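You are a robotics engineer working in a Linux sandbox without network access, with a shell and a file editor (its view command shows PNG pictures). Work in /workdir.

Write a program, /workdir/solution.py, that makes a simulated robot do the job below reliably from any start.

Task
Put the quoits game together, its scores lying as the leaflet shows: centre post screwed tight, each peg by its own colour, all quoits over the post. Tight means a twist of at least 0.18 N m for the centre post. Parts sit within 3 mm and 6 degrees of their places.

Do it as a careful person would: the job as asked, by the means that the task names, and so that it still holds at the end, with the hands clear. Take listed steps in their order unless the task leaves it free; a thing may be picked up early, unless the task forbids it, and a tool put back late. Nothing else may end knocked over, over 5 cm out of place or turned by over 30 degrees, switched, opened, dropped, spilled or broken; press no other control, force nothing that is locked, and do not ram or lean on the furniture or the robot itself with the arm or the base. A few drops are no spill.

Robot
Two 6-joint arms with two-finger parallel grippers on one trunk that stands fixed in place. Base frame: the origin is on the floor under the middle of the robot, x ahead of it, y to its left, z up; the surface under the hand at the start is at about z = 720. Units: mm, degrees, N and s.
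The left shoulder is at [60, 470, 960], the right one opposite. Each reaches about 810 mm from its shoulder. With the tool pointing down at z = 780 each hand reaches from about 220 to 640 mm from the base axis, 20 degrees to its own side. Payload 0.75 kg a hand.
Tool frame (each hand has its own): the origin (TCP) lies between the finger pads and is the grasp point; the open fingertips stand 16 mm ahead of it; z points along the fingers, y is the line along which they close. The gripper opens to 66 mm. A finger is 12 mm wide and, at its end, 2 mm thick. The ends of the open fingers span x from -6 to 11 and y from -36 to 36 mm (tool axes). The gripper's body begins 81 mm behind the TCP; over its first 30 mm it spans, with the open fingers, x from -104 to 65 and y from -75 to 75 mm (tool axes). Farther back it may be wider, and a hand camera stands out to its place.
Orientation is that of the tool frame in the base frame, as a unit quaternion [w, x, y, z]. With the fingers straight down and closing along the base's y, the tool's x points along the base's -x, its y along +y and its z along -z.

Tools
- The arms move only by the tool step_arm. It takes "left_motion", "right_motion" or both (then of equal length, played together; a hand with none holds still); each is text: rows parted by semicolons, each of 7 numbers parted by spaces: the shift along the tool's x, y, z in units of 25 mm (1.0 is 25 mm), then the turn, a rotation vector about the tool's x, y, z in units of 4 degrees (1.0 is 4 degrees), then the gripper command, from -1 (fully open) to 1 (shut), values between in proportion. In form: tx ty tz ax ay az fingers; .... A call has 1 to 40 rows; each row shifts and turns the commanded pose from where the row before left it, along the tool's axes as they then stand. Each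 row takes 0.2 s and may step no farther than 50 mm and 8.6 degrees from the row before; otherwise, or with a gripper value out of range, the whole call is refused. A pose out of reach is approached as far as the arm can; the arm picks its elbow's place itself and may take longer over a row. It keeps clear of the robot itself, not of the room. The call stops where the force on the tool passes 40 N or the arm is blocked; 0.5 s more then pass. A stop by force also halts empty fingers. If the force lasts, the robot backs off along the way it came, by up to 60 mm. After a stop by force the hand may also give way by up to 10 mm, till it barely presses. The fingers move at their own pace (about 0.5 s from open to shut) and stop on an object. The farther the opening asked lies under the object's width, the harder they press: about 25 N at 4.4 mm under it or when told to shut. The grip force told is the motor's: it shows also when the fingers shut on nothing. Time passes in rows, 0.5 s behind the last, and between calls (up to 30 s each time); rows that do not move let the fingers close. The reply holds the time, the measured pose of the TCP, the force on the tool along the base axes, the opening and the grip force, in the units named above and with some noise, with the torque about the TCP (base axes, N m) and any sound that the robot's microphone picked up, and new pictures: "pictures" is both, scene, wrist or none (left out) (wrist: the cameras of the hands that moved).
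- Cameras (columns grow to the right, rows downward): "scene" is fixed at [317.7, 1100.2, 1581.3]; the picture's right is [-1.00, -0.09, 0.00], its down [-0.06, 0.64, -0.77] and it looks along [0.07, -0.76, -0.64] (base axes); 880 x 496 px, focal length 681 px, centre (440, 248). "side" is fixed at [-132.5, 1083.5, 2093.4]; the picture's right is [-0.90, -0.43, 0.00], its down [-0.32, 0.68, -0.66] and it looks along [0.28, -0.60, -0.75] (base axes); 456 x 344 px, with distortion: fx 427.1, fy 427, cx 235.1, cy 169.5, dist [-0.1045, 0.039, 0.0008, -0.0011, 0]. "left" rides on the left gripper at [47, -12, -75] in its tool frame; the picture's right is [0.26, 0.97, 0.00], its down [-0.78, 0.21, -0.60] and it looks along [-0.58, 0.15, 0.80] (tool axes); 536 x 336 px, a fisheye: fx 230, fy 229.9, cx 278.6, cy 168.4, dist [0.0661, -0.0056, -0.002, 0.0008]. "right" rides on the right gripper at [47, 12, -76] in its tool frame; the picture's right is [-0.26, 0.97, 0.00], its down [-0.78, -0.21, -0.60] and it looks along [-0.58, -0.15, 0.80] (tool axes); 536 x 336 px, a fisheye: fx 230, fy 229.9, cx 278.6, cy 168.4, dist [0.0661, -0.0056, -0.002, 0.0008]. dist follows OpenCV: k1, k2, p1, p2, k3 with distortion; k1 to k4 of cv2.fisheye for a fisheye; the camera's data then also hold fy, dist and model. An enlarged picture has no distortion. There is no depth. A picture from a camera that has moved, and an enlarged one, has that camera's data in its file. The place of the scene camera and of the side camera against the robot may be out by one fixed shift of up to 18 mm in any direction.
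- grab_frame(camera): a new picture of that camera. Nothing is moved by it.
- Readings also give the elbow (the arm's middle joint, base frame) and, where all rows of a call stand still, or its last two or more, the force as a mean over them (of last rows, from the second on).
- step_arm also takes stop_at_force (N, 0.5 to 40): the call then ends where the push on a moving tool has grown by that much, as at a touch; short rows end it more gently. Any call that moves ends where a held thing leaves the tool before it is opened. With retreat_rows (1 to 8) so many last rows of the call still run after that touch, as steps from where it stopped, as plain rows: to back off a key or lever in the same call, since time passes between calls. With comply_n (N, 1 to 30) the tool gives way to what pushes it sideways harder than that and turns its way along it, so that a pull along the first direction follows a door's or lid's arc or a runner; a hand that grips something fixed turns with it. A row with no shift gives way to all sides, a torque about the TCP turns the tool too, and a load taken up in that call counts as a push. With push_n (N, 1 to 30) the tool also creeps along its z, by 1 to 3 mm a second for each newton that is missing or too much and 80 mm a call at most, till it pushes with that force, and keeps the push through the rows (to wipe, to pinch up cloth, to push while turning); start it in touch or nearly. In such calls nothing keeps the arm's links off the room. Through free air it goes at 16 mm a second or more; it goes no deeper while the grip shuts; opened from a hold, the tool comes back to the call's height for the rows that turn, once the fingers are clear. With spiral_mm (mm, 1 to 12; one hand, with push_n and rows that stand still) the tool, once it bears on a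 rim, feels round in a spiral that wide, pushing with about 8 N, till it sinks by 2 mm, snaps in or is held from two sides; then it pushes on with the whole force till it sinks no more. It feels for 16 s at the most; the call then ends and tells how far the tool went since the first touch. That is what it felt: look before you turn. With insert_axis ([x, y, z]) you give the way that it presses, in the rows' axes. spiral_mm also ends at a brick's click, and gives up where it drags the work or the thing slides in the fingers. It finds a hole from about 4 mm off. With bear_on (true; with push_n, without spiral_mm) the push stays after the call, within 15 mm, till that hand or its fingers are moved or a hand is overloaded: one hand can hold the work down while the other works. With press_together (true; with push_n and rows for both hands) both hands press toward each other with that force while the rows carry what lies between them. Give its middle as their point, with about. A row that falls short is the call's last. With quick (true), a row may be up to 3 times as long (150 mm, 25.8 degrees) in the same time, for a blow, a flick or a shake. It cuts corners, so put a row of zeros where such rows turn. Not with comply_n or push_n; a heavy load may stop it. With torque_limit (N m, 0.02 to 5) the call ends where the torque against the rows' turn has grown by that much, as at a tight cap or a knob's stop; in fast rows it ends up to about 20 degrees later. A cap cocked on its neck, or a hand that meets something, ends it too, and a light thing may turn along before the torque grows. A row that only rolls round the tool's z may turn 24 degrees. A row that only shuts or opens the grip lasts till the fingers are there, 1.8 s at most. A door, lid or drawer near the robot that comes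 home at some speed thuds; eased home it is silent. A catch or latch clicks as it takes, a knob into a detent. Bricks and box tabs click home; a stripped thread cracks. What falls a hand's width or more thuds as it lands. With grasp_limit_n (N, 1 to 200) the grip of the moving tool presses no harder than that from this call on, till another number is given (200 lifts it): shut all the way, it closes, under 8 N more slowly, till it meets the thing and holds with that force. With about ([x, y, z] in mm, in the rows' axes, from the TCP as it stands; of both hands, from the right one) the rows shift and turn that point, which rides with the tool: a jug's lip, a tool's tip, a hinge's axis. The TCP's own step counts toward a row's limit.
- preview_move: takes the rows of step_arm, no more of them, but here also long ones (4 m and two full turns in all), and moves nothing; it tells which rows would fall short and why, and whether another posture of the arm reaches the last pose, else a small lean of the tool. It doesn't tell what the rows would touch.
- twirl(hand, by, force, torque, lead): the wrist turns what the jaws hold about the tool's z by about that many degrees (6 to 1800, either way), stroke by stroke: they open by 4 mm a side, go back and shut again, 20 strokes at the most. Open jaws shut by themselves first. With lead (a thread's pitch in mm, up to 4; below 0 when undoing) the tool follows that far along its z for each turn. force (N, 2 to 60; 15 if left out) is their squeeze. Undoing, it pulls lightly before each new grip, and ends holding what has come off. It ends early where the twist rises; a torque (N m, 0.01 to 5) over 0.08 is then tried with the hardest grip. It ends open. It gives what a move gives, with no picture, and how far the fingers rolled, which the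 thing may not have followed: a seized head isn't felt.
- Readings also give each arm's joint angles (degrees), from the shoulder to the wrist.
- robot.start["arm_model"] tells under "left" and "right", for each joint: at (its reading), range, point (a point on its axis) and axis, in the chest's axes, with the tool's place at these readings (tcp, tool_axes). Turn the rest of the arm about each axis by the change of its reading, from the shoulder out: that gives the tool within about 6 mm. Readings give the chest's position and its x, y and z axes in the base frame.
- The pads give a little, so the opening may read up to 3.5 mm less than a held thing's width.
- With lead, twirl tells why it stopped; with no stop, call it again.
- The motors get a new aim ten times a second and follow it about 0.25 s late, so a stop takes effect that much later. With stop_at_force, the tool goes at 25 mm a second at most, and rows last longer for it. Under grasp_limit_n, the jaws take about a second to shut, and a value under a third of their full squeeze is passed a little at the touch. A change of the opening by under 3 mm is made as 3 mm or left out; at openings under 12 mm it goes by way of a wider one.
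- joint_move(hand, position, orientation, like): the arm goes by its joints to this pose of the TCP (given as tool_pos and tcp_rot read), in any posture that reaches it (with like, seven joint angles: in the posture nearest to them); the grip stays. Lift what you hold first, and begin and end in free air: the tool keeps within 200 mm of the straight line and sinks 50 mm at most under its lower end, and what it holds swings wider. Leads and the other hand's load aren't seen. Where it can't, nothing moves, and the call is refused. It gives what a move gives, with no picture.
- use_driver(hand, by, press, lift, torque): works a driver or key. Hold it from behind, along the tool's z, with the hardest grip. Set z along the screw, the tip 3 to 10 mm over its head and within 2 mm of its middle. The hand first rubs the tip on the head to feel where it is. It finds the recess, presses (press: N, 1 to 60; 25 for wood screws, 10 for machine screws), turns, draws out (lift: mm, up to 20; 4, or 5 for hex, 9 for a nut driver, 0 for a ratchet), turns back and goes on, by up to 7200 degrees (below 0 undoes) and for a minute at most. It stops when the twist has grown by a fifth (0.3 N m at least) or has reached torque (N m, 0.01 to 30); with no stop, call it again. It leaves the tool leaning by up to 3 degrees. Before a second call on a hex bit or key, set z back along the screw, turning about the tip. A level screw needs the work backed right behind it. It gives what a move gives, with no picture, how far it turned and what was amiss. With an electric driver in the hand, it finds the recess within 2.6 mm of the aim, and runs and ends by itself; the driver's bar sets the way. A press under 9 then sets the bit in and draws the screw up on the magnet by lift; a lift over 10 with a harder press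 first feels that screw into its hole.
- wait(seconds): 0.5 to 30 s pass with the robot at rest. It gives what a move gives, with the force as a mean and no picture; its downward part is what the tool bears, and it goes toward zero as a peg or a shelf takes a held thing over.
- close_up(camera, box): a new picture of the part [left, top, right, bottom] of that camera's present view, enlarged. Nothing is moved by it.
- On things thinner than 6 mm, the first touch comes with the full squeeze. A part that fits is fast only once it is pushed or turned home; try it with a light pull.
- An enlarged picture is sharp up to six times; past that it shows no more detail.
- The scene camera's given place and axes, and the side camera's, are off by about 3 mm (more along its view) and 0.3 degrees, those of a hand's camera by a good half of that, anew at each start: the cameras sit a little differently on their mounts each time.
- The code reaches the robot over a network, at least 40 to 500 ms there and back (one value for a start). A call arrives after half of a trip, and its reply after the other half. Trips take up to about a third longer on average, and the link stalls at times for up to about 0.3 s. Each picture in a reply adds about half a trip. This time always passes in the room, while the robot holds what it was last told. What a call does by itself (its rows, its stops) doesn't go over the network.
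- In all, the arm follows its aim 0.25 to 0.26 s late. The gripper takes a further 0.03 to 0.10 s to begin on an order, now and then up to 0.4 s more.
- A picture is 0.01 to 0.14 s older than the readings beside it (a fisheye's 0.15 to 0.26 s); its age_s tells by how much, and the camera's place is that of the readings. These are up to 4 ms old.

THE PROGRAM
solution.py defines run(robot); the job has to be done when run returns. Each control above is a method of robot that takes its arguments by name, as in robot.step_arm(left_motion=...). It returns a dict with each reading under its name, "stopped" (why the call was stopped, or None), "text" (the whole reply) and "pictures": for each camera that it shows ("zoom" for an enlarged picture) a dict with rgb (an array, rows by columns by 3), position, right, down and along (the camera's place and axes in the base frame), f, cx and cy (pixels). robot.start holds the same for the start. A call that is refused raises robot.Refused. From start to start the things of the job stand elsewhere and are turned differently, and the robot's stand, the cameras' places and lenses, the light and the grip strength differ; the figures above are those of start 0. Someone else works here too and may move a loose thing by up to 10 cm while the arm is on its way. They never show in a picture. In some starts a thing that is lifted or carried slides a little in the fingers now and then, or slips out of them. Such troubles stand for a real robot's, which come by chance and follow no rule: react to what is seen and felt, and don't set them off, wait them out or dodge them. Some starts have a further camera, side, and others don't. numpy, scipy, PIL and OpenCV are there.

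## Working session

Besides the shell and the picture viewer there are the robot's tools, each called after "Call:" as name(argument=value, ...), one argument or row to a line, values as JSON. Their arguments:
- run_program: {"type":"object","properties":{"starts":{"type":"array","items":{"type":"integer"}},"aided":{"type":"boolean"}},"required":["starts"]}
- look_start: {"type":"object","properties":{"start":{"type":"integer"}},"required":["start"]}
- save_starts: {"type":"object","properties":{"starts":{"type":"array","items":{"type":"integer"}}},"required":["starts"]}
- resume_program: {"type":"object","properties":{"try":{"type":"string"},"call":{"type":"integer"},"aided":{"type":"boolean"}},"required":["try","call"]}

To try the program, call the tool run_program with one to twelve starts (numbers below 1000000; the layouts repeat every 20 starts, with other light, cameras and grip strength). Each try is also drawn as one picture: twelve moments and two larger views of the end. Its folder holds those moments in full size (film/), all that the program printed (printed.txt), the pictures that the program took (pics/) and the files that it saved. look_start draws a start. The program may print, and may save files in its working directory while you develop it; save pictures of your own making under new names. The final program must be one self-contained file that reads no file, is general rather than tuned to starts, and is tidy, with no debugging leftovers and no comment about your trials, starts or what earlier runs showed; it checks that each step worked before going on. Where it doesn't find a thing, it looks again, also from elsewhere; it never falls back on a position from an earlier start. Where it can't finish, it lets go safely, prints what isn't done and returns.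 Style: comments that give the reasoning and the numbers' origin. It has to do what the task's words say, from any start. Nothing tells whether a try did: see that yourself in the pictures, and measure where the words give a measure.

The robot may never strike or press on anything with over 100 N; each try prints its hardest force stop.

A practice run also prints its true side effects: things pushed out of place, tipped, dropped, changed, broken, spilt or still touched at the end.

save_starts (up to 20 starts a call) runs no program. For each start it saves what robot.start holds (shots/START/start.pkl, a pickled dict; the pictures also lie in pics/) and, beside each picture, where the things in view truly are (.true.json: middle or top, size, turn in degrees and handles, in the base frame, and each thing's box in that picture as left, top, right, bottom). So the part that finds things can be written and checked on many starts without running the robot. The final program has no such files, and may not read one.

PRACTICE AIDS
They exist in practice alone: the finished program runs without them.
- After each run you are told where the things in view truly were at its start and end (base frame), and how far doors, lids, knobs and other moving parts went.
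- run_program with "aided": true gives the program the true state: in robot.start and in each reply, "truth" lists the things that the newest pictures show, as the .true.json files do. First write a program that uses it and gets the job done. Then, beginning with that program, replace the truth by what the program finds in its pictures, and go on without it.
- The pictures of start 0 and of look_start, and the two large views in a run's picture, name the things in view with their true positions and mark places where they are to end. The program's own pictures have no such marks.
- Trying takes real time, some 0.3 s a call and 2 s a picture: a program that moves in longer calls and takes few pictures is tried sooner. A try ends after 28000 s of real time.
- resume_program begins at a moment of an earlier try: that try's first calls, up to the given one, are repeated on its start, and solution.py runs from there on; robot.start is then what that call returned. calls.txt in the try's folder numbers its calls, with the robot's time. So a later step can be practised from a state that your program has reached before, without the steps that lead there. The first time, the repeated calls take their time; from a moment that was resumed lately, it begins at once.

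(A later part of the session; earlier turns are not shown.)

```bash
cd /workdir && cat parts/p1_geometry.py parts/p2_shapes.py
```

```text
import collections
import contextlib
import functools
import itertools

import cv2
import numpy as np
from scipy.spatial import ConvexHull
from scipy.spatial.transform import Rotation

# ---------------------------------------------------------------------------------------------
# Poses and arm kinematics. Poses are 4 x 4 matrices, lengths are mm and angles degrees.
# ---------------------------------------------------------------------------------------------

UP = np.array([0.0, 0.0, 1.0])


def rot(vector):
    return cv2.Rodrigues(np.radians(np.asarray(vector, float)))[0]


def rotvec(R):
    """Rotation vector of R. The short formula loses its axis near a half turn."""
    v = np.array([R[2, 1] - R[1, 2], R[0, 2] - R[2, 0], R[1, 0] - R[0, 1]]) / 2
    sine, cosine = np.linalg.norm(v), (np.trace(R) - 1) / 2
    if cosine < -0.9:
        return Rotation.from_matrix(R).as_rotvec(degrees=True)
    return np.degrees(v * (np.arctan2(sine, cosine) / sine if sine > 1e-9 else 1.0))


def rx(angle):
    return rot((angle, 0, 0))


def ry(angle):
    return rot((0, angle, 0))


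def rz(angle):
    return rot((0, 0, angle))


def pose(R=np.eye(3), p=(0, 0, 0)):
    T = np.eye(4)
    T[:3, :3], T[:3, 3] = R, p
    return T


def shift(x=0.0, y=0.0, z=0.0):
    return pose(p=(x, y, z))


def inv(T):
    return pose(T[:3, :3].T, -T[:3, :3].T @ T[:3, 3])


def apply(T, points):
    return np.asarray(points) @ T[:3, :3].T + T[:3, 3]


def twist(six):
    return pose(rot(six[3:]), six[:3])


def untwist(T):
    return np.concatenate([T[:3, 3], rotvec(T[:3, :3])])


def adjoint(T):
    """Carries a twist from the frame T into the frame in which T is given."""
    R = T[:3, :3]
    return np.block([[R, np.radians(np.cross(T[:3, 3], R.T).T)], [0 * R, R]])


def unit(v):
    return v / (np.linalg.norm(v, axis=-1, keepdims=True) + 1e-12)


def distance(A, B):
    return np.linalg.norm(A[:3, 3] - B[:3, 3])


def heading(v):
    return np.degrees(np.arctan2(v[1], v[0]))


def wrap(angle):
    return (angle + 180) % 360 - 180


def angle_between(a, b):
    return np.degrees(np.arccos(np.clip(unit(a) @ unit(b), -1, 1)))


def turn_onto(a, b):
    """The least rotation that takes direction a to direction b."""
    return rot(unit(np.cross(a, b)) * angle_between(a, b))


def looking_down(yaw, lean=0.0, cant=0.0):
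    """Tool axes with the fingers down and the hand camera looking toward yaw. The fingers lean
    toward yaw by lean, and sideways (about the tool's x) by cant."""
    return rz(yaw) @ ry(-lean) @ np.diag([-1.0, 1.0, -1.0]) @ rx(cant)


class Kinematics:
    """Closed form for one arm: waist, shoulder, elbow and a spherical wrist, elbow up."""

    TOOL_IN_LINK = np.array([[0, 0, 1], [0, 1, 0], [-1, 0, 0.0]])

    def __init__(self, model, chest):
        points, at = np.array(model["point"]), model["at"]
        upper = points[3] - points[1]
        self.shoulder = points[1] + chest
        self.side = np.sign(model["axis"][0][2])  # the left arm's waist and rolls count backward
        self.upper = np.linalg.norm(upper)
        self.fore = np.linalg.norm(points[5] - points[3])
        self.hand = np.linalg.norm(model["tcp"] - points[5])
        forward = rz(self.side * at[0])[:, 0]
        self.crank = np.degrees(np.arctan2(upper @ forward, upper[2])) - at[1]
        self.low, self.high = np.delete(model["range"], 2, axis=0).T  # the third joint is a dummy
        self.stretch = self.upper + self.fore

    def forward(self, q):
        waist = rz(self.side * q[0])
        fore = waist @ ry(q[1] + q[2] - 90)
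        hand = fore @ rx(self.side * q[3]) @ ry(q[4]) @ rx(self.side * q[5])
        p = (self.shoulder + waist @ ry(q[1] + self.crank)[:, 2] * self.upper
             + fore[:, 0] * self.fore + hand[:, 0] * self.hand)
        return pose(hand @ self.TOOL_IN_LINK, p)

    def wrist(self, T):
        """The wrist's centre, from the shoulder."""
        return T[:3, 3] - self.hand * T[:3, 2] - self.shoulder

    def inverse(self, T, spare=0.1):
        """Joint angles for T. A wrist beyond the arm's stretch less spare is drawn in to that."""
        w = self.wrist(T)
        d = min(np.linalg.norm(w), self.stretch - spare)
        a, b = self.upper, self.fore
        azimuth = heading(w)
        rise = np.degrees(np.arctan2(np.hypot(w[0], w[1]), w[2])
                          - np.arccos(np.clip((a * a + d * d - b * b) / (2 * a * d), -1, 1)))
        bend = np.degrees(np.arccos(np.clip((d * d - a * a - b * b) / (2 * a * b), -1, 1)))
        M = (rz(azimuth) @ ry(rise + bend - 90)).T @ T[:3, :3] @ self.TOOL_IN_LINK.T
        roll, pitch, spin = np.degrees([np.arctan2(M[1, 0], -M[2, 0]),
                                        np.arccos(np.clip(M[0, 0], -1, 1)),
                                        np.arctan2(M[0, 1], M[0, 2])])
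        return np.array([self.side * azimuth, rise - self.crank, bend + self.crank,
                         self.side * roll, pitch, self.side * spin])


# ---------------------------------------------------------------------------------------------
# Shapes of the kit and of the gripper, measured in enlarged pictures.
# ---------------------------------------------------------------------------------------------

BAR_HALF, BAR_WIDTH, BAR_HEIGHT = 140.0, 44.0, 24.0
NOTCH_HALF = 22.6        # the half-lap joint leaves 0.6 mm a side
STUD_TOP = 38.0          # over the table; the stud is an M8 bolt
STUD_PITCH = 1.25
HOLE_AT, HOLE_RADIUS = 118.0, 7.5
LABEL_FROM, LABEL_TO = 66.0, 106.0
POST_RADIUS, POST_LENGTH = 13.0, 103.0
PEG_RADIUS, PEG_LENGTH, TENON_RADIUS, TENON_LENGTH = 10.0, 86.0, 7.1, 17.0
RING_RADIUS, ROPE_RADIUS = 34.0, 7.0
RACK_HALF, RACK_FLOOR = 105.0, 9.0  # the rack's holes end that far over the table
LEAFLET_HALF, LEAFLET_DEPTH, LEAFLET_HEIGHT = 210.0, 193.0, 265.0
FINGERTIP = 16.0         # ahead of the TCP
PAD = np.array([2.5, 0.0, 8.0])  # middle of the part of the fingers that bears, in the tool frame
FULL_OPENING = 66.0
COLOURS = ("red", "blue", "green", "yellow")

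# What lies on the inner side of an edge: a colour, or a step in brightness.
KINDS = ("table", "paper", "wood", "post") + COLOURS + ("lighter", "darker")
NO_EDGE = -1


class Shape:
    """Edge samples to match with pictures, and convex solids for hiding and for clearance.

    A sample lies between two faces. It is an outline where just one of them faces the camera,
    and a crease or a printed mark where both do; each case has its own kind or none."""

    def __init__(self):
        self.rows, self.solids, self.cloud = [], [], np.zeros((0, 3))
        self.marks = []      # (colour, point) for patches by which the thing is first found
        self.round = False   # the same at any turn about its z
        self.girth = BAR_WIDTH  # how far apart the fingers stand when they hold it
        self.roughness = 0.3  # mm by which its real outline may stray from the model's

    def add(self, points, along, normal1, normal2, inward, outline=None, crease=None, twin=(0, 0, 0)):
        """twin leads to a parallel edge that blurs into this one when the two are seen close."""
        kinds = [KINDS.index(k) if k else NO_EDGE for k in (outline, crease)]
        columns = (points, along, normal1, normal2, inward, twin, kinds)
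        self.rows.append(np.hstack([np.broadcast_to(c, (len(points), np.shape(c)[-1])) for c in columns]))

    def line(self, a, b, *faces, step=4.0, **kinds):
        a, b = np.array(a, float), np.array(b, float)
        length = np.linalg.norm(b - a)
        s = np.linspace(1.5, length - 1.5, max(2, int(length / step)))  # corners are rounded by blur
        self.add(a + s[:, None] * unit(b - a), unit(b - a), *faces, **kinds)

    def hole(self, x, radius):
        a = np.linspace(0, 2 * np.pi, int(2.6 * radius), endpoint=False)
        out = np.column_stack([np.cos(a), np.sin(a), 0 * a])
        self.add(out * radius + (x, 0, BAR_HEIGHT), np.cross(UP, out), UP, UP, -out, crease="darker")

    def revolve(self, profile, kind, sides=48):
        """A surface of revolution about z; profile is (r, z) points with the solid on their left."""
        profile, half, self.round = np.array(profile, float), np.pi / sides, True
        self.marks.append((kind, UP * (profile[:, 1].min() + profile[:, 1].max()) / 2))

        def ring(r, z, turn=0.0):
            a = np.arange(sides) * 2 * half + turn
            return np.column_stack([r * np.cos(a), r * np.sin(a), np.full(sides, z)])

        steps = np.diff(profile, axis=0)
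        normals = unit(steps[:, ::-1] * (1, -1))
        for i, (step, normal) in enumerate(zip(steps, normals)):
            count = max(1, round(np.linalg.norm(step) / 3))
            for s in (np.arange(count) + 0.5) / count:
                self.add(ring(*profile[i] + s * step), unit(ring(*step)), ring(*normal, -half),
                         ring(*normal, half), -ring(*normal), outline=kind)
            if i:
                self.add(ring(*profile[i], half), np.cross(UP, ring(1, 0, half)), ring(*normals[i - 1], half),
                         ring(*normal, half), -unit(ring(*normals[i - 1] + normal, half)), outline=kind)

    def solid(self, corners, spacing=12.0):
        """Adds the convex hull of the corners, and points on its faces at about that spacing."""
        corners = np.array(corners, float)
        hull = ConvexHull(corners)
        self.solids.append(np.unique(hull.equations.round(6), axis=0))
        points = []
        for a, b, c in corners[hull.simplices]:
            n = int(max(np.linalg.norm(d) for d in (a - b, b - c, c - a)) * 2 / spacing) + 1
            i, j = np.array([(i, j) for i in range(n + 1) for j in range(n + 1 - i)]).T / n
            points.append(a + i[:, None] * (b - a) + j[:, None] * (c - a))
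        points = np.vstack(points)
        points = points[np.unique(np.floor(points / spacing), axis=0, return_index=True)[1]]
        self.cloud = np.vstack([self.cloud, corners, points])

    def box(self, xs, ys, zs, **options):
        self.solid(list(itertools.product(xs, ys, zs)), **options)

    def drum(self, radius, z0, z1):
        a = np.arange(12) * np.pi / 6
        r = radius * 1.02  # a twelve-sided prism that straddles the circle
        self.solid([(r * np.cos(t), r * np.sin(t), z) for t in a for z in (z0, z1)])

    def done(self):
        self.samples = np.vstack(self.rows) if self.rows else np.zeros((0, 20))
        self.middle = (self.cloud.min(0) + self.cloud.max(0)) / 2
        self.size = np.linalg.norm(self.cloud - self.middle, axis=1).max()
        return self

    def edges(self, eye):
        """The edges seen from eye: points, tangents, inward directions, twins and kinds."""
        s = self.samples
        view = eye - s[:, :3]
        front1, front2 = (s[:, 6:9] * view).sum(1) > 0, (s[:, 9:12] * view).sum(1) > 0
        steep = (s[:, 6:9] * unit(view)).sum(1) > 0.3  # seen flatter, marks run into each other
        kinds = np.select([front1 != front2, front2 & steep], [s[:, 18], s[:, 19]], NO_EDGE).astype(int)
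        keep = kinds != NO_EDGE
        s, view = s[keep], view[keep]
        across = unit(np.cross(s[:, 3:6], view))
        across *= np.where((across * s[:, 12:15]).sum(1) < 0, -1, 1)[:, None]
        return s[:, :3], s[:, 3:6], across, s[:, 15:18] * front2[keep, None], kinds[keep]


def plank(shape, half, top_spans, foot_spans):
    """Outline of a wooden plank lying on z = 0, its long edges only within the given spans."""
    y, z = BAR_WIDTH / 2, BAR_HEIGHT
    for sign in (-1, 1):
        side, end = np.array([0.0, sign, 0]), np.array([sign, 0.0, 0])
        tops = [((a, sign * y), (b, sign * y), side) for a, b in top_spans]
        feet = [((a, sign * y), (b, sign * y), side) for a, b in foot_spans]
        tip = [((sign * half, -y), (sign * half, y), end)]
        for a, b, face in tops + tip:
            shape.line((*a, z), (*b, z), UP, face, -face, outline="wood", crease="lighter", twin=-z * UP)
        for a, b, face in feet + tip:
            shape.line((*a, 0), (*b, 0), -UP, face, UP, outline="wood", twin=z * UP)


def bar_shape(lower, colours):
    """A cross bar along x, with colours[0] on its -x arm. The lower one is notched from above."""
    shape, y, z = Shape(), BAR_WIDTH / 2, BAR_HEIGHT
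    inner = [(-LABEL_FROM, -NOTCH_HALF), (NOTCH_HALF, LABEL_FROM)] if lower else [(-LABEL_FROM, LABEL_FROM)]
    arms = [(-BAR_HALF, -NOTCH_HALF), (NOTCH_HALF, BAR_HALF)]
    # Beside a label only 2 mm of wood show, too little for a clean edge.
    plank(shape, BAR_HALF, inner + [(-BAR_HALF, -LABEL_TO), (LABEL_TO, BAR_HALF)], arms)
    for sign, colour, arm in zip((-1, 1), colours, arms):
        out = np.array([sign, 0.0, 0])
        shape.hole(sign * HOLE_AT, HOLE_RADIUS)
        for x, inward in ((LABEL_FROM, out), (LABEL_TO, -out)):
            shape.line((sign * x, 2 - y, z), (sign * x, y - 2, z), UP, UP, inward, crease=colour, step=2.5)
        shape.box(arm, (-y, y), (0, z))
        shape.marks.append((colour, out * (LABEL_FROM + LABEL_TO) / 2 + z * UP))
    if lower:
        shape.box((-NOTCH_HALF, NOTCH_HALF), (-y, y), (0, z / 2))
        shape.drum(4, z / 2, STUD_TOP)
    else:
        shape.box((-NOTCH_HALF, NOTCH_HALF), (-y, y), (z / 2, z))
        shape.hole(0, 4.8)
    return shape.done()


def rack_shape():
    shape, span = Shape(), [(-RACK_HALF, RACK_HALF)]
    plank(shape, RACK_HALF, span, span)
    shape.box(span[0], (-BAR_WIDTH / 2, BAR_WIDTH / 2), (0, BAR_HEIGHT))
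    return shape.done()


def post_shape():
    """z runs from the flat end, which has the nut, to the dome."""
    shape = Shape()
    shape.revolve([(0, 0), (POST_RADIUS, 0), (POST_RADIUS, 89.3), (10.6, 98.3), (5, POST_LENGTH), (0, POST_LENGTH)], "post")
    shape.drum(POST_RADIUS, 0, POST_LENGTH)
    shape.girth = 2 * POST_RADIUS
    return shape.done()


def peg_shape(colour):
    """z runs from the tenon's end to the dome."""
    shape = Shape()
    shape.revolve([(0, TENON_LENGTH), (PEG_RADIUS, TENON_LENGTH), (PEG_RADIUS, 74.5), (8.3, 81.2), (3.7, 85.2),
                   (0, PEG_LENGTH)], colour)
    shape.drum(PEG_RADIUS, TENON_LENGTH, PEG_LENGTH)
    shape.drum(TENON_RADIUS, 0, TENON_LENGTH)
    shape.girth = 2 * PEG_RADIUS
    return shape.done()


def ring_shape():
    """A quoit about z, centred. The twisted strands show a mean outline 0.6 mm within their crests."""
    shape, a, r = Shape(), np.radians(np.arange(0, 391, 30)), ROPE_RADIUS - 0.6
    shape.revolve(list(zip(RING_RADIUS + r * np.cos(a), r * np.sin(a))), "wood")
    shape.drum(RING_RADIUS + ROPE_RADIUS, -ROPE_RADIUS, ROPE_RADIUS)
    shape.marks.append(("table", 0 * UP))
    shape.roughness = 1.0
    shape.girth = 43.0  # it is held from within: the 54 mm hole less both fingers' ends
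    return shape.done()


def leaflet_shape():
    """The origin is the middle of the sheet's lower edge; the sheet leans back along +x."""
    shape, top = Shape(), np.array([LEAFLET_DEPTH, 0, LEAFLET_HEIGHT])
    face, side = unit(np.cross(top, (0, 1, 0))), np.array([0.0, LEAFLET_HALF, 0])
    shape.line(-side, side, face, face, top, crease="paper", step=8)
    for end in (-side, side):
        shape.line(end, end + 0.5 * top, face, face, -end, crease="paper", step=8)
    shape.solid([end + p for end in (-side, side) for p in (0 * top, top, top * (1, 0, 0))], spacing=60)
    return shape.done()


# A finger is a wedge. At its tip and then per mm back from it: its -x side, its +x side, and its
# inner and outer faces (counted outward from half the opening).
FINGER_AT_TIP = np.array([-1.8, 7.8, 0.0, 2.8])
FINGER_SLOPES = np.array([-0.35, 0.21, 0.10, 0.41])


@functools.lru_cache(maxsize=None)
def gripper_shape(opening):
    """The gripper in its tool frame. Only the finger ends have edges: they locate the camera."""
    shape = Shape()
    for sign in (-1, 1):
        def corners(back):
            x0, x1, inner, outer = FINGER_AT_TIP + back * FINGER_SLOPES
            return np.array([(x, sign * (opening / 2 + y), FINGERTIP - back) for x in (x0, x1) for y in (inner, outer)])

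        tip, mid, out = corners(0), corners(30), np.array([0.0, sign, 0])
        facing = np.array([1.0, 0, -1])  # toward the camera
        shape.line(tip[3], corners(22)[3], facing, facing, (-1, -sign, 0), crease="darker", step=1.5)
        shape.line(tip[0], tip[2], facing, facing, out - UP, crease="darker", step=1.2)
        shape.line(tip[0], mid[0], facing, facing, out + (1, 0, 0), crease="darker", step=1.5)
        shape.solid(np.vstack([tip, corners(62)]), spacing=8)
        shape.box((-24, 25), sign * (opening / 2 + np.array([6, 46])), (-81, -46))  # its root
    shape.box((-38, 34), (-76, 76), (-115, -81), spacing=14)     # rails
    shape.box((30, 65), (-24, 24), (-90, -63), spacing=14)       # hand camera, on either side
    shape.box((-115, -38), (-24, 24), (-147, -95), spacing=20)   # bracket opposite the camera
    shape.box((-36, 36), (-36, 36), (-235, -115), spacing=24)    # wrist
    return shape.done()
```

```bash
cd /workdir && sed -n 300,378p parts/p4_world.py; cat parts/p6_plan.py
```

```text
                around = spot + [rz(angle)[:, 0] * 65 for angle in range(0, 360, 15)]
                table, paper = (sample(picture.maps[KINDS.index(k)], picture.project(apply(inv(eye), around))).sum()
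                                for k in ("table", "paper"))
                if paper > 2 * table:  # a drawing on the leaflet
                    continue
                tries, gap = [], np.clip(np.linalg.norm(spot - eye[:3, 3]) / 65, 4, 6)  # 3.5 px
                for yaw in [0] if upright else range(0, 360, 12 if thing.shape.round else 4):
                    T = pose(rz(yaw)) @ stance
                    T[:3, 3] += spot - apply(T, mark)
                    scores = picture.agreement(thing.shape, inv(eye) @ T, moves @ eye[:3, :3], gap)
                    tries.append((scores.max(), shift(*moves[scores.argmax()]) @ T))
                scored.append(max(tries, key=lambda pair: pair[0]))
        return [T for score, T in sorted(scored, key=lambda pair: -pair[0]) if score > 0.3][:5]

    def search(self, thing, view):
        """Seeks a thing anywhere on the table in this picture, and moves it there if found."""
        table, J = self.table.seen_from(view.camera)
        twins = [t for t in self.quoits if thing in self.quoits and t is not thing and t.known and not t.misses]
        found = []
        for local in self.guesses(thing, view):
            lying = thing.shape.round and local[2, 2] < 0.5  # then either end may be the dome
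            for option in [local] + [thing.reversed(local)] * bool(lying):
                A = adjoint(inv(option)) @ J
                spread = A @ self.kalman.P @ A.T + thing.spread(np.minimum(thing.whereabouts, (4, 4, 6, 6, 6, 4)), option)
                fit = view.fit(thing, table @ option, spread)
                T = view.camera.pose @ fit.pose
                if (fit.in_view > 30 and fit.quality > FOUND and self.within_reach(T)
                        and all(distance(T, t.pose) > RING_RADIUS for t in twins)):
                    found.append((fit.quality * min(fit.in_view, 80), fit, option))
        if not found:
            return False
        _, fit, local = max(found, key=lambda entry: entry[0])
        if thing.known and not thing.shape.round and self.absorb(thing, view.camera, fit):
            return True  # it was the camera's place that was off
        return self.relocate(thing, self.table, local, thing.whereabouts, view, fit)

    def lose(self, thing):
        """The thing has left the fingers or its seat. It is first sought below where it was."""
        if thing in self.pegs and len(thing.stances) == 1:
            thing.stances.append(pose(ry(90), PEG_RADIUS * UP))
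        below = shift(*(inv(self.table.pose) @ thing.pose)[:2, 3]) @ pose(rz(heading(thing.pose[:, 0])))
        thing.put(self.table, below @ thing.stances[0], NUDGED)
        thing.misses, thing.fallen = 1, True

    @staticmethod
    def within_reach(T):
        """Rules out like things on other tables: no arm gets farther out than this."""
        return 120 < T[0, 3] < 900 and abs(T[1, 3]) < 720

    def take_in(self, view):
        """Learns what a picture tells. Large things come first, as they best steady the camera."""
        for thing in self.kit + [self.rack]:
            there = self.track(thing, view) if thing.known else None
            lost = not thing.known or (thing.parent is self.table and (there is False or thing.misses))
            if not there and lost and thing is not self.rack and self.search(thing, view):
                there = True
            if there:
                thing.seen, thing.misses = view, 0
            elif there is False:
                thing.misses += 1
        if self.upper.parent is self.lower and self.lower.seen is not view:  # either bar vouches for the cross
            self.lower.misses = 0 if self.upper.seen is view else max(self.lower.misses, self.upper.misses)
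        for one, other in itertools.combinations(self.quoits, 2):
            if one.parent is other.parent is self.table and distance(one.pose, other.pose) < RING_RADIUS:
                other.parent = None  # the same quoit, found twice

    def fit_rack(self):
        """The rack lies centred under its row of pegs."""
        feet = np.array([peg.local[:3, 3] for peg in self.pegs]) * (1, 1, 0)
        row = np.linalg.svd(feet - feet.mean(0))[2][0]
        self.rack.put(self.table, pose(rz(heading(row)), feet.mean(0)), NUDGED)

    def fit_leaflet(self, views):
        """Finds the leaflet, which faces the robot from behind the kit: first on a coarse grid,
        then on finer ones. views holds pairs of a picture and its camera's pose."""
        best, spans = np.array([640.0, 100.0, 0.0]), np.array([240.0, 420.0, 24.0])
        for step in (12.0, 4.0, 1.5):
            xs, ys, yaws = (np.arange(-span, span + 1e-6, size) + middle for middle, span, size
                            in zip(best, spans, (step, step, step / 3)))
# ---------------------------------------------------------------------------------------------
# Choosing an arm, a grip and a place.
# ---------------------------------------------------------------------------------------------

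# tool: the tool's pose in the thing's frame. opening: of the fingers before and after the hold.
Grip = collections.namedtuple("Grip", "cost tool opening")
Move = collections.namedtuple("Move", "arm grip place")


def low_grip(point, R, floor, opening):
    """A tool pose with the axes R, its pads over the point and its lowest corner at the height floor."""
    across = opening / 2 + FINGER_AT_TIP[3]
    tips = [(x, y, FINGERTIP) for x in FINGER_AT_TIP[:2] for y in (-across, across)]
    return pose(R, (*(point - R @ PAD)[:2], floor - (tips @ R.T)[:, 2].min()))


def turned(T, step=15):
    """The place T at all turns about its z."""
    return [T @ pose(rz(angle)) for angle in range(0, 360, step)]


def lean_cost(lean):
    return (lean / 15) ** 2


class Planner:
    def __init__(self, world, arms):
        self.world, self.arms = world, arms
        self.edges = None  # the lines that bound the table top
        self.site = None   # the lower bar's pose in the finished game

    def grips(self, thing, T, purpose):
        """Ways to hold the thing when it is at T, the most sure-footed first."""
        world, T, options = self.world, thing.levelled(T), []
        floor = apply(T, thing.shape.cloud)[:, 2].min()
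        # By the robot's platform, the gripper's rails may have room only if it is canted sideways.
        if thing in (world.lower, world.upper):
            # 44 mm from the middle the fingers just clear the other bar; for a mere carry the
            # upper bar is best held at its balance point.
            spots = (-44, 44, -60, 60) if purpose == "fit" else (-36, 36, -60, 60, *[0] * (thing is world.upper))
            ways = list(itertools.product(spots, (0, 12, -12, 24, -24, 36), [0]))
            ways += itertools.product((-36, 36), (0, 20, -20, 36), (8, -8, 16, -16) * (purpose == "carry"))
            for (spot, lean, cant), flip in itertools.product(ways, (0, 180)):
                R, opening = looking_down(heading(T[:, 0]) + flip, lean, cant), 54 if cant else 62
                tool = low_grip(apply(T, (spot, 0, 0)), R, floor + (1 if cant else 5), opening)
                options.append((lean_cost(lean) + (spot / 30) ** 2 + abs(cant), tool, opening))
        elif thing in world.quoits:
            for yaw, lean in itertools.product(range(0, 360, 15), (0, 12, -12, 22, -22, 31, -31, 40)):
                options.append((lean_cost(lean), low_grip(T[:3, 3], looking_down(yaw, lean), floor + 1, 35), 35))
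        else:
            radius, length = (POST_RADIUS, POST_LENGTH) if thing is world.post else (PEG_RADIUS, PEG_LENGTH)
            if T[2, 2] > 0.7:
                leans = (0,) if purpose == "screw" else (0, 10, -10, 20, -20, 30)
                for yaw, lean in itertools.product(range(0, 360, 15), leans):
                    R = looking_down(yaw, lean)
                    tool = pose(R, apply(T, (72 if thing is world.post else 42) * UP) - R @ (PAD * (purpose != "screw", 1, 1)))
                    options.append((lean_cost(lean), tool, 2 * radius + 18))
            else:
                # To stand a pin up, the hand leans toward its foot and ends leaning the other way.
                ways = ([(180, 40, 0), (180, 30, 0), (0, -28, 0), (180, 20, 0), (0, -20, 0)] if purpose == "stand"
                        else itertools.product((0, 180), (0, 15, -15, 30), (0, 14, -14, 28, -28)))
                spot = length - radius - 16 if purpose == "stand" else length / 2
                for flip, lean, cant in ways:
                    R, opening = looking_down(heading(T[:, 2]) + flip, lean, cant), 2 * radius + (11 if cant else 22)
                    tool = low_grip(apply(T, spot * UP), R, floor + (0.5 if cant else 2.5), opening)
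                    options.append((lean_cost(45 * (purpose == "stand") - abs(lean)) + abs(cant) / 3, tool, opening))
        return sorted((Grip(cost, inv(T) @ tool, opening) for cost, tool, opening in options), key=lambda g: g.cost)

    def strain(self, arm, T, opening, thing, hover, near=()):
        """A cost for handling the thing at the tool pose T and hover mm above it; None where it
        can't be done. The fingers, but not the gripper's body, may come close to what is in near."""
        if not (arm.reaches(T) and arm.reaches(shift(z=hover) @ T, 4.0)):
            return None
        points = apply(T, arm.cloud(opening))
        body = points[arm.cloud(opening)[:, 2] < -40]
        room = min(self.world.clearance(np.vstack([points, points + hover * UP]), [thing, *near]),
                   body[:, 2].min() - self.world.table.pose[2, 3])
        if room < 4 or (near and self.world.clearance(body, [thing]) < 4):
            return None
        k = arm.kinematics
        q = k.inverse(T)
        # A stretched arm is stiff along itself and sags; a wound-up wrist has no roll to spare.
        return (3 * ramp(room, 20, 4) + 3 * ramp(np.linalg.norm(k.wrist(T)), k.stretch - 50, k.stretch - 8)
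                + (q[5] / 150) ** 2 + 2 * ramp(q[4], 40, 15))

    def direct(self, thing, places, purpose, near=(), T=None):
        """The cost of the best single move of the thing to one of the places, and that move. It
        starts from T, or else from where the thing is, which may be in a hand."""
        holder = next((arm for arm in self.arms if arm.held is thing and T is None), None)
        T = thing.pose if T is None else T
        if holder:
            grip = Grip(0, inv(thing.local), holder.grip.opening)
            options = [(grip, holder)] * bool(purpose != "screw" or grip.tool[2, 2] < -0.99)
        else:
            options = itertools.product(self.grips(thing, T, purpose), self.arms)
        best = np.inf, None
        for grip, arm in options:
            if grip.cost + 0.7 >= best[0]:  # no later grip can be much better
                break
            spots = [place for place in places if arm.in_range(place @ grip.tool)]
            pick = None if not spots else 0 if holder else self.strain(arm, T @ grip.tool, grip.opening, thing, 35)
            for place in spots if pick is not None and grip.cost + pick < best[0] else ():
                put = self.strain(arm, place @ grip.tool, grip.opening, thing, 45, near)
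                if put is not None and grip.cost + pick + put < best[0]:
                    best = grip.cost + pick + put, Move(arm, grip, place)
        return best

    def relayed(self, thing, places, purpose, near=()):
        """The next move toward one of the places: straight there, or else to a spot on the table
        from where another grip or the other arm gets it there."""
        best, found = self.direct(thing, places, purpose, near), 0
        # A cost of 9 is as bad as handling it twice. A peg won't stand on its tenon.
        if best[0] > 9 and not (thing in self.world.pegs and thing.upright()):
            between = (thing.pose[:3, 3] + places[0][:3, 3]) / 2
            for variants in itertools.islice(self.spots(thing, thing.resting(), between), 80):
                for T in variants[:1] if thing.upright() else variants:
                    first, move = self.direct(thing, variants if thing.upright() else [T], "carry")
                    total = first + 5 + (self.direct(thing, places, purpose, near, T)[0] if move else np.inf)
                    found += total < np.inf
                    if total < best[0]:
                        best = total, move
                if found > 8:
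                    break
        return best[1]

    def map_table(self, views):
        """The table top is the hull of the largest patch that the pictures show in its colour."""
        grid = np.stack(np.broadcast_arrays(np.arange(Arm.PLATFORM_X, 950, 10)[:, None], np.arange(-800, 800, 10),
                                            self.world.table.pose[2, 3]), -1)
        votes = 0
        for picture, eye in views:
            pixels = picture.project(apply(inv(eye), grid))
            votes += sample(picture.clear, pixels) * (sample(picture.maps[KINDS.index("table")], pixels) - 0.6)
        patches = cv2.morphologyEx((votes > 0).astype(np.uint8), cv2.MORPH_OPEN, np.ones((3, 3)))
        _, labels, stats, _ = cv2.connectedComponentsWithStats(cv2.morphologyEx(patches, cv2.MORPH_CLOSE, np.ones((1, 11))))
        self.edges = ConvexHull(grid[labels == 1 + stats[1:, cv2.CC_STAT_AREA].argmax(), :2]).equations

    def on_table(self, points):
        return (points[:, :2] @ self.edges[:, :2].T + self.edges[:, 2]).max() < -15

    def cross_lines(self, T):
        """Points along the middle lines of both bars, for a lower bar at T."""
        along = np.linspace(-BAR_HALF + 10, BAR_HALF - 10, 14)[:, None]
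        return apply(T, np.vstack([along * (1, 0, 0), along * (0, 1, 0)]) + 12 * UP)

    def gap_to_cross(self, T, points):
        return np.linalg.norm(self.cross_lines(T)[:, None, :2] - points[:, :2], axis=2).min() - BAR_WIDTH / 2

    def in_the_way(self, T, moving):
        """The loose things that a cross at T would come too near."""
        world = self.world
        loose = [world.post, *world.quoits] + [world.upper] * moving
        return [t for t in loose if t.parent is world.table and self.gap_to_cross(T, apply(t.pose, t.shape.cloud)) < 14]

    def spots(self, thing, stance, near):
        """Yields free places on the table, first those near a point and in easy reach; each is a
        list of turned variants."""
        world = self.world
        site = world.lower.pose if world.upper.parent is world.lower else self.site
        grid = np.array(list(itertools.product(range(270, 640, 30), range(-540, 640, 30), [0])))
        out = np.min([np.linalg.norm((grid - arm.kinematics.shoulder)[:, :2], axis=1) for arm in self.arms], axis=0)
        rank = np.linalg.norm((grid - near)[:, :2], axis=1) + 2 * np.maximum(out - 540, 0) + 2 * np.maximum(310 - grid[:, 0], 0)
        upright = thing.shape.round and stance[2, 2] > 0.7
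        for point in grid[np.argsort(rank)]:
            variants = []
            for T in [turn @ stance for turn in turned(np.eye(4), 30)]:
                T = world.table.pose @ shift(*(point - apply(T, thing.shape.middle) * (1, 1, 0))) @ T
                points = apply(T, thing.shape.cloud[::3])
                if (upright and variants) or (
                        self.on_table(points) and world.clearance(points, [thing]) > 24
                        and (site is None or thing is world.lower or self.gap_to_cross(site, points) > 24)):
                    variants.append(T)
                elif upright:
                    break
            if variants:
                yield variants

    def choose_site(self):
        """Chooses the lower bar's place, and returns whether it has to be moved there. The arm by
        the rack must reach all four holes, and the other arm should get to the post with the quoits."""
        world, lower, upper = self.world, self.world.lower, self.world.upper
        near, far = sorted((arm.kinematics for arm in self.arms),
                           key=lambda k: np.linalg.norm(k.shoulder - world.rack.pose[:3, 3]))
        loose = [t for t in world.kit if t not in world.pegs]
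        grid = itertools.product(range(330, 560, 20), range(-20, 340, 20), range(0, 90, 15))
        rated = []
        for T in [lower.pose] + [world.table.pose @ pose(rz(yaw), (x, y, 0)) for x, y, yaw in grid]:
            moving = bool(distance(T, lower.pose) > 0)
            holes = apply(T, [(HOLE_AT, 0, 0), (-HOLE_AT, 0, 0), (0, HOLE_AT, 0), (0, -HOLE_AT, 0)])
            # Distances beyond the arms' stretch; leaning the hand by 15 degrees makes up for 50 mm.
            farthest = np.linalg.norm((holes - near.shoulder)[:, :2], axis=1).max() - near.stretch
            middle, across = (np.linalg.norm((T[:3, 3] - k.shoulder)[:2]) - k.stretch for k in (near, far))
            if farthest > 45 or middle > -45 or holes[:, 0].min() < 245 or not self.on_table(holes):
                continue
            room = world.clearance(self.cross_lines(T), loose) - BAR_WIDTH / 2
            if room > 15:
                rated.append((3 * moving + 6 * ramp(farthest, -65, 45) ** 2 + 4 * ramp(across, 0, 80)
                              + 3 * ramp(holes[:, 0].min(), 280, 245) + 4 * ramp(room, 38, 15)
                              + 1.5 * len(self.in_the_way(T, moving)), moving, T))
        best = np.inf, False
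        for cost, moving, place in sorted(rated, key=lambda entry: entry[0])[:12]:
            for T in turned(place, 90) if moving else [place]:
                handling = [self.direct(upper, [T @ pose(rz(90))], "fit", loose, upper.pose)[0],
                            self.direct(lower, [T], "carry", loose)[0] if moving else 0]
                total = cost + np.minimum(handling, 12).sum() / 4  # 12: by way of the table
                if total < best[0]:
                    best, self.site = (total, moving), T
        if not rated:
            raise Setback("there is no room for the cross")
        return best[1]
```

```bash
cd /workdir && cat parts/p7_hands.py parts/p8_job.py
```

```text
# ---------------------------------------------------------------------------------------------
# Handling the parts.
# ---------------------------------------------------------------------------------------------

class Hands:
    """Looking for things, taking them and setting them down, with either arm."""

    # Where a hand hovers to look the table over: x, y (toward its own side), yaw and lean. The
    # first four cover the arm's half of it; the rest see behind things and out to the edges.
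    STATIONS = [(330, 100, 0, -12), (370, 120, -20, 22), (370, 330, 0, 22), (330, 340, 20, -12),
                (330, 560, 50, 5), (450, 480, 10, 25), (470, 300, -80, 5), (400, 60, -70, 15), (300, 200, 90, 0)]

    def __init__(self, robot):
        self.robot, self.world = robot, World()
        self.arms = [Arm(robot, self.world, hand) for hand in ("left", "right")]
        self.planner = Planner(self.world, self.arms)
        self.racked = {}  # where each peg stood in the rack

    def park(self, arm):
        if not arm.parked:
            arm.travel(pose(looking_down(0), (300, np.sign(arm.kinematics.shoulder[1]) * 540, 1000)))
            arm.parked = True

    def free(self, arm):
        """Gets the other arm out of this arm's way."""
        for other in self.arms:
            if other is not arm:
                self.park(other)

    # Finding

    def sweep(self, arm, stations, wanted=None):
        """Pictures from above, till the wanted thing is found; each with its camera's pose."""
        side, views = np.sign(arm.kinematics.shoulder[1]), []
        for x, y, yaw, lean in stations:
            if wanted and not wanted.missing:
                break
            with contextlib.suppress(Setback):  # the leaflet may stand in the way of a station
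                arm.travel(pose(looking_down(side * yaw, lean), (x, side * y, 1000)), FULL_OPENING)
                views.append((arm.look().picture, arm.camera.pose))
        self.park(arm)
        return views

    def survey(self):
        world, views = self.world, []
        for arm in self.arms:
            arm.find_fingers(self.robot.start["pictures"][arm.hand])
            arm.look(self.robot.start["pictures"][arm.hand])
        for arm in self.arms[::-1]:
            views += self.sweep(arm, self.STATIONS[:4])
        dbg("leaflet", world.fit_leaflet(views), world.leaflet.pose[:3, 3], heading(world.leaflet.pose[:, 0]))
        for thing in world.kit:
            if not self.seek(thing) and thing not in world.quoits:
                raise Setback("the %s is nowhere to be seen" % thing.name)
        world.fit_rack()
        self.racked = {peg: inv(world.rack.pose) @ peg.pose for peg in world.pegs}
        self.planner.map_table(views)

    def look_at(self, point, away, turn=0.0):
        """Points a hand camera at a point from that far away; turn asks for another side. A hand
        with a load does the looking itself, so that the load stays low."""
        options = []
        arms = [arm for arm in self.arms if arm.held] or self.arms
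        for arm, yaw, lean in itertools.product(arms, range(0, 360, 30), (0, 15, -15, 30, 45)):
            R = looking_down(yaw, lean)
            T = pose(R, point - away * R[:, 2])
            strain = self.planner.strain(arm, T, FULL_OPENING, arm.held, 0)
            if strain is not None:
                side = wrap(yaw - turn - heading(point - arm.kinematics.shoulder))
                options.append((strain + lean_cost(lean) / 3 + (side / 45) ** 2 + arm.parked, arm, T))
        for _, arm, T in sorted(options, key=lambda option: option[0])[:1]:
            self.free(arm)
            arm.travel(T, None if arm.held else FULL_OPENING)
            return arm.look()
        return None

    def seek(self, thing):
        """Looks for a missing thing: where it was, from three sides, and then all over the table."""
        for turn in (0, 90, -90):
            if thing.known and thing.missing:
                dbg("SEEK", thing.name, turn)
                self.look_at(apply(thing.pose, thing.shape.middle), 240, turn)
        for arm in sorted(self.arms, key=lambda arm: np.linalg.norm(arm.kinematics.shoulder - thing.pose[:3, 3])):
            if thing.missing and not any(other.held for other in self.arms):
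                dbg("SWEEP for", thing.name, arm.hand)
                self.free(arm)
                self.sweep(arm, self.STATIONS, thing)
        return not thing.missing

    @staticmethod
    def anchor(frame, local):
        """A function that tells the pose of a place on the frame as it is known by then. It raises
        a Setback where the frame is gone, or has moved so far that the plan may not hold."""
        planned = frame.pose @ local

        def now():
            T = frame.pose @ local
            if frame.misses or distance(T, planned) > 15 or np.linalg.norm(untwist(inv(T) @ planned)[3:]) > 10:
                raise Setback("the %s is not where it was" % frame.name)
            return T
        return now

    # Taking and setting down

    def close_on(self, arm, thing, grip):
        arm.grip = grip
        arm.set_fingers(52 if thing in self.world.quoits else 0)
        dbg("closed", arm.width, arm.reply[arm.hand + "_grip_force"], arm.reply["stopped"])
        if not arm.holds(thing):
            raise Setback("the fingers missed the %s" % thing.name)

    def reach_for(self, arm, goal, opening, height):
        """From some way above goal(), lines the open fingers up at that height and lowers them."""
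        arm.look()
        arm.opening = opening
        arm.slide([shift(z=height) @ goal()], 15)
        arm.look()
        arm.settle(lambda: shift(z=height) @ goal(), PAD, 1.3)
        arm.slide([goal()])

    def take(self, thing, move):
        arm, grip, goal = move.arm, move.grip, self.anchor(thing, move.grip.tool)
        dbg("TAKE", thing.name, arm.hand, grip.cost, untwist(grip.tool), arm.joints(goal()))
        self.free(arm)
        arm.travel(shift(z=100) @ goal(), FULL_OPENING)
        self.reach_for(arm, goal, grip.opening, 32)
        arm.look()
        arm.error(goal(), PAD)  # dev
        # The closing fingers centre the thing; along x and z it stays where it is.
        off = untwist(inv(arm.pose) @ goal()) * (1, 0, 1, 0, 1, 0)
        self.close_on(arm, thing, grip)
        thing.put(arm.tool, twist(off) @ inv(grip.tool), IN_HAND)
        thing.fallen = False
        before = thing.local  # dev
        arm.lift(45, 8)
        thing.loosen(IN_HAND)
        arm.look()
        dbg("in hand", untwist(thing.local @ inv(before)), arm.width)

    def hover(self, arm, thing, place, height, tolerance):
        """Brings the held thing to that height over place(). It may have slid on the way."""
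        def goal():
            return shift(z=height) @ place() @ inv(thing.local)

        arm.travel(shift(z=55) @ goal())
        thing.loosen(IN_HAND)
        arm.look()
        arm.slide([goal()], 15)
        arm.look()
        arm.settle(goal, thing.local[:3, 3], tolerance)
        if thing.misses:
            raise Setback("the %s has shifted in the fingers" % thing.name)

    @staticmethod
    def lower_to(arm, thing, places, stride):
        arm.slide([place @ inv(thing.local) for place in places], stride)

    def let_go(self, arm, thing, base, local, sigmas, rise=70):
        arm.release()
        thing.put(base, local, sigmas)
        arm.lift(rise)
        return arm.look()

    def set_down(self, thing, move):
        arm, table = move.arm, self.world.table
        local = inv(table.pose) @ move.place
        dbg("SET DOWN", thing.name, move.place[:3, 3], arm.joints(move.place @ move.grip.tool))
        self.hover(arm, thing, self.anchor(table, local), 18, 1.5)
        self.lower_to(arm, thing, [shift(z=-2) @ table.pose @ local], 4)
        self.let_go(arm, thing, table, local, NUDGED)

    def bring(self, thing, places, purpose, near=()):
        """Takes the thing in a grip that gets it to one of places(), by way of the table if need be."""
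        self.empty_hands(keep=thing)
        for _ in range(3):
            if not isinstance(thing.parent, Tool) and not self.seek(thing):
                raise Setback("the %s is nowhere to be seen" % thing.name)
            options = places()
            move = self.planner.relayed(thing, options, purpose, near) if options else None
            if move is None:
                raise Setback("no arm can move the %s" % thing.name)
            if move.arm.held is not thing:
                self.take(thing, move)
            if any(move.place is place for place in options):
                return move
            self.set_down(thing, move)
        raise Setback("the %s doesn't get within reach" % thing.name)

    def put_aside(self, thing):
        spots = sum(itertools.islice(self.planner.spots(thing, thing.resting(), thing.pose[:3, 3]), 10), [])
        self.set_down(thing, self.bring(thing, lambda: spots, "carry"))

    def insert_peg(self, peg, base, seat):
        """Puts the peg into the hole at the pose seat on base, and lets go only once it is home:
        let go on the rim, it would topple and roll off.

        The tenon has 0.4 mm of play a side. Where it doesn't go straight in, it is tilted so that
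        its edge dips into the hole, drawn across to the far rim and raised: that finds the hole from
        2 mm off. It tilts along the fingers' closing line, as it swings the other way."""
        purpose = "fit" if peg.upright() else "stand"
        move = self.bring(peg, lambda: turned(base.pose @ seat), purpose)
        arm, side, seat = move.arm, move.grip.tool[:3, 1], inv(base.pose) @ move.place
        hole = self.anchor(base, seat)

        def place(tilt, ahead, height):
            return hole() @ pose(rot(np.cross(UP, side) * tilt), side * ahead + height * UP)

        def depth():
            peg.loosen(IN_HAND)
            arm.look()
            dbg("   at", untwist(inv(hole()) @ peg.pose), arm.reply[arm.hand + "_contact_force"])
            return TENON_LENGTH - (inv(hole()) @ peg.pose)[2, 3]

        for tilt in (0, 12, -12, 12, -12):
            ahead = tilt / 4
            if not arm.reaches(place(tilt, 0, 25) @ inv(peg.local), 2.0):
                continue
            dbg("PLANT", tilt)
            self.hover(arm, peg, lambda: place(tilt, -ahead, 0), 25, 0.8 if tilt else 0.6)
            self.lower_to(arm, peg, [place(tilt, -ahead, 15), place(tilt, ahead, 13), place(tilt / 2, ahead * 2 / 3, 12),
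                                     place(0, ahead / 3, 11)], 1.5)
            if depth() < 2.5:
                continue
            for force in (10, 18, 24):  # a peg that the hand holds askew wedges half way
                self.lower_to(arm, peg, [place(0, 0, -1)], 2)
                arm.press(force, peg.local[:3, 3])
                arm.press(0, peg.local[:3, 3])
                if depth() > TENON_LENGTH - 2.5:
                    return self.let_go(arm, peg, base, seat, (0.5, 0.5, 4, 2, 2, 0))
        raise Setback("the %s doesn't go into its hole" % peg.name)

    def empty_hands(self, keep=None):
        for arm in self.arms:
            if arm.held in self.world.pegs and arm.held is not keep:
                self.insert_peg(arm.held, self.world.rack, self.racked[arm.held])
            elif arm.held and arm.held is not keep:
                self.put_aside(arm.held)

    def recover(self):
        """After a setback: what is still in the fingers, and where has the rest gone?"""
        world = self.world
        for arm in self.arms:
            if arm.held:
                arm.set_fingers(arm.opening)  # a stop also halts the fingers
                if not arm.holds(arm.held):
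                    dbg("LOST", arm.held.name, arm.width)
                    world.lose(arm.held)
            if arm.grip and not arm.held:
                arm.release()
        for thing in world.kit:
            if thing.parent is world.table and thing.misses and not self.seek(thing) and thing is not world.lower:
                thing.parent = None
# ---------------------------------------------------------------------------------------------
# The job, in the leaflet's order: lower bar, upper bar, post, pegs, quoits.
# ---------------------------------------------------------------------------------------------

class Job(Hands):
    TIGHT = 0.18   # N m, from the task
    STROKE = 150   # degrees to either side; the wrist rolls 175

    def __init__(self, robot):
        super().__init__(robot)
        world = self.world
        # Seen from above, the leaflet has the scores running anticlockwise red, yellow, blue, green.
        arms = {"red": (-1, 0), "yellow": (0, -1), "blue": (1, 0), "green": (0, 1)}
        self.seats = {world.upper: pose(rz(90)), world.post: shift(z=BAR_HEIGHT)}
        for peg, colour in zip(world.pegs, COLOURS):
            self.seats[peg] = shift(*np.multiply(arms[colour], HOLE_AT), BAR_HEIGHT - TENON_LENGTH)
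        self.tight = False

    def done(self, part):
        world = self.world
        if part.parent is not world.lower or part in world.quoits:
            return part.parent is world.lower
        off = inv(self.seats[part]) @ part.local
        return (np.linalg.norm(off[:3, 3]) < 3 and angle_between(off[:3, 2], UP) < 5
                and (self.tight or part is not world.post))

    def prepare_site(self):
        """Lays the lower bar where the arms reach the whole cross, and clears the room for it."""
        world, planner = self.world, self.planner
        for _ in range(3):
            moving = planner.choose_site()
            dbg("site", moving, planner.site[:3, 3], heading(planner.site[:, 0]))
            for thing in planner.in_the_way(planner.site, moving):
                self.put_aside(thing)
            if not moving:
                return
            self.set_down(world.lower, self.bring(world.lower, lambda: [planner.site], "carry"))

    def join_bars(self, upper):
        lower, seat = self.world.lower, self.seats[upper]
        self.prepare_site()
        arm = self.bring(upper, lambda: [lower.pose @ seat], "fit").arm
        place = self.anchor(lower, seat)
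        for _ in range(3):
            dbg("JOIN")
            # The stud enters the bar's hole 26 mm above the seat, the notches meet at 24 mm.
            self.hover(arm, upper, place, 36, 0.5)
            for height in (18, -3):
                self.lower_to(arm, upper, [shift(z=height) @ place()], 4)
                upper.loosen(IN_HAND)
                arm.look()
                dbg("   at", untwist(inv(place()) @ upper.pose), arm.reply[arm.hand + "_contact_force"])
                if (inv(place()) @ upper.pose)[2, 3] > max(height, 0) + 4:
                    break
            else:
                return self.let_go(arm, upper, lower, seat, (0.5, 0.5, 3, 1, 2, 1))
        raise Setback("the bars don't go together")

    def stand_post(self):
        """The post lies on its side, and must be held from its top to be turned."""
        world, planner, post = self.world, self.planner, self.world.post
        spots, seats = [], turned(world.lower.pose @ self.seats[post])
        for variants in itertools.islice(planner.spots(post, np.eye(4), post.pose[:3, 3]), 80):
            if len(spots) < 96 and planner.direct(post, seats, "screw", T=variants[0])[0] < 3:
                spots += variants
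        move = self.bring(post, lambda: spots, "stand")
        post.stances = [post.stances[0], np.eye(4)]
        self.set_down(post, move)

    def mount_post(self):
        """Sets the post onto the stud, whose top 9 mm go in before the thread takes."""
        lower, post = self.world.lower, self.world.post
        if not post.upright():
            self.stand_post()
            if not (self.seek(post) and post.upright()):
                raise Setback("the post fell over")
        move = self.bring(post, lambda: turned(lower.pose @ self.seats[post]), "screw")
        arm, place = move.arm, self.anchor(lower, inv(lower.pose) @ move.place)
        for _ in range(4):
            dbg("MOUNT")
            self.hover(arm, post, place, 24, 0.6)
            self.lower_to(arm, post, [shift(z=4) @ place()], 2.5)
            post.loosen(IN_HAND)
            arm.look()
            dbg("   at", untwist(inv(place()) @ post.pose), arm.reply[arm.hand + "_contact_force"])
            if (inv(place()) @ post.pose)[2, 3] < 10:
                post.put(lower, inv(lower.pose) @ post.pose, (0.5, 0.5, 1, 1, 1, 0))
                return arm
        raise Setback("the post doesn't go onto its stud")

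    def grip_post(self, arm, grip):
        """Takes the mounted post with the wrist wound back for a stroke. Shut off its axis, the
        fingers would drag the cross about."""
        lower, post = self.world.lower, self.world.post
        top = self.anchor(lower, shift(z=BAR_HEIGHT + grip.tool[2, 3]))
        start = arm.kinematics.side * -self.STROKE

        def goal():
            q = arm.joints(pose(looking_down(0), top()[:3, 3]))
            return arm.kinematics.forward(np.append(q[:5], start + arm.tool.error[5]))

        if distance(arm.pose, goal()) > 15:
            self.free(arm)
            arm.travel(shift(z=100) @ goal(), FULL_OPENING)
            self.reach_for(arm, goal, grip.opening, 45)
        else:
            arm.roll(start, 20)
            lower.loosen(NUDGED)
            post.loosen((0.3, 0.3, 1, 0.5, 0.5, 0))
            arm.look()
            offset, turn = arm.error(goal(), (0, 0, 0))
            if np.linalg.norm(offset * (1, 1, 0.25)) > 1.5 or np.linalg.norm(turn[:2]) > 2:
                arm.lift(45)
                self.reach_for(arm, goal, grip.opening, 45)
        self.close_on(arm, post, grip)

    def screw_post(self, post):
        """Four turns take it home. The hand leans on it meanwhile, so that the cross doesn't turn along."""
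        lower = self.world.lower
        if post.parent is lower:
            move = self.planner.direct(post, [post.pose], "screw", [lower, self.world.upper])[1]
            if move is None:
                raise Setback("no arm gets to the post")
            arm, grip = move.arm, move.grip
        else:
            arm = self.mount_post()
            grip = arm.grip
        grip, way, felt = grip._replace(opening=60), arm.kinematics.side, False
        for _ in range(12):
            if not arm.grip:
                self.grip_post(arm, grip)
            arm.grip = grip
            arm.press(15, (0, 0, 0))
            # Brisk strokes run it down till the twist rises. They stop late, so a slow one then
            # measures the twist; much slipping would work the post out of the fingers.
            end = arm.aim[5] + 45 * way if felt else self.STROKE * way
            limit = self.TIGHT + 0.03 if felt else 0.12
            stopped = arm.roll(end, 3 if felt else 8, torque_limit=limit)
            dbg("stroke", felt, arm.tool.q[5], stopped, arm.reply[arm.hand + "_ft_torque"], arm.width, post.local[2, 3])
            arm.press(0, (0, 0, 0))
            arm.release()
            if stopped and "torque" not in stopped:
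                raise Setback("the %s arm stopped: %s" % (arm.hand, stopped))
            if stopped and felt:
                self.tight = True
                lower.loosen(NUDGED)
                post.loosen((0.3, 0.3, 2, 0.5, 0.5, 0))
                arm.lift(70)
                return arm.look()
            felt = bool(stopped)
        raise Setback("the post doesn't get tight")

    def plant_peg(self, peg):
        self.insert_peg(peg, self.world.lower, self.seats[peg])

    def ring_post(self, quoit):
        """The fingers hold the quoit from within and straddle the post as they lower it. The palm
        would meet the post's top 10 mm short of the cross, so the first quoit falls that far."""
        world, lower = self.world, self.world.lower
        level = BAR_HEIGHT + ROPE_RADIUS * (1 + 2 * sum(q.parent is lower for q in world.quoits))
        above = max(level + 3, 42)
        move = self.bring(quoit, lambda: turned(lower.pose @ shift(z=above)), "fit", [world.post, *world.quoits])
        arm, place = move.arm, self.anchor(lower, inv(lower.pose) @ move.place)
        dbg("RING")
        self.hover(arm, quoit, place, BAR_HEIGHT + POST_LENGTH + 20 - above, 1.2)
        self.lower_to(arm, quoit, [place()], 8)
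        arm.look()
        dbg("   at", untwist(inv(place()) @ quoit.pose), arm.width)
        self.let_go(arm, quoit, lower, shift(z=level), (3, 3, 2, 3, 3, 0), 110)

    def attempt(self, step, part):
        for _ in range(6):
            if self.done(part):
                break
            try:
                dbg("STEP", part.name, self)
                self.recover()
                step(part)
                dbg("seated", part.name, untwist(inv(self.seats.get(part, np.eye(4))) @ part.local), part.misses)
            except Setback as why:
                dbg("SETBACK", why)
                print("%s: %s" % (part.name, why))
        return self.done(part)

    def assemble(self):
        world = self.world
        if self.attempt(self.join_bars, world.upper) and self.attempt(self.screw_post, world.post):
            for peg in world.pegs:
                self.attempt(self.plant_peg, peg)
            for quoit in world.quoits:
                self.attempt(self.ring_post, quoit)

    def finish(self):
        with contextlib.suppress(Setback):
            self.recover()
            self.empty_hands()
        for arm in self.arms:
            self.park(arm)
```

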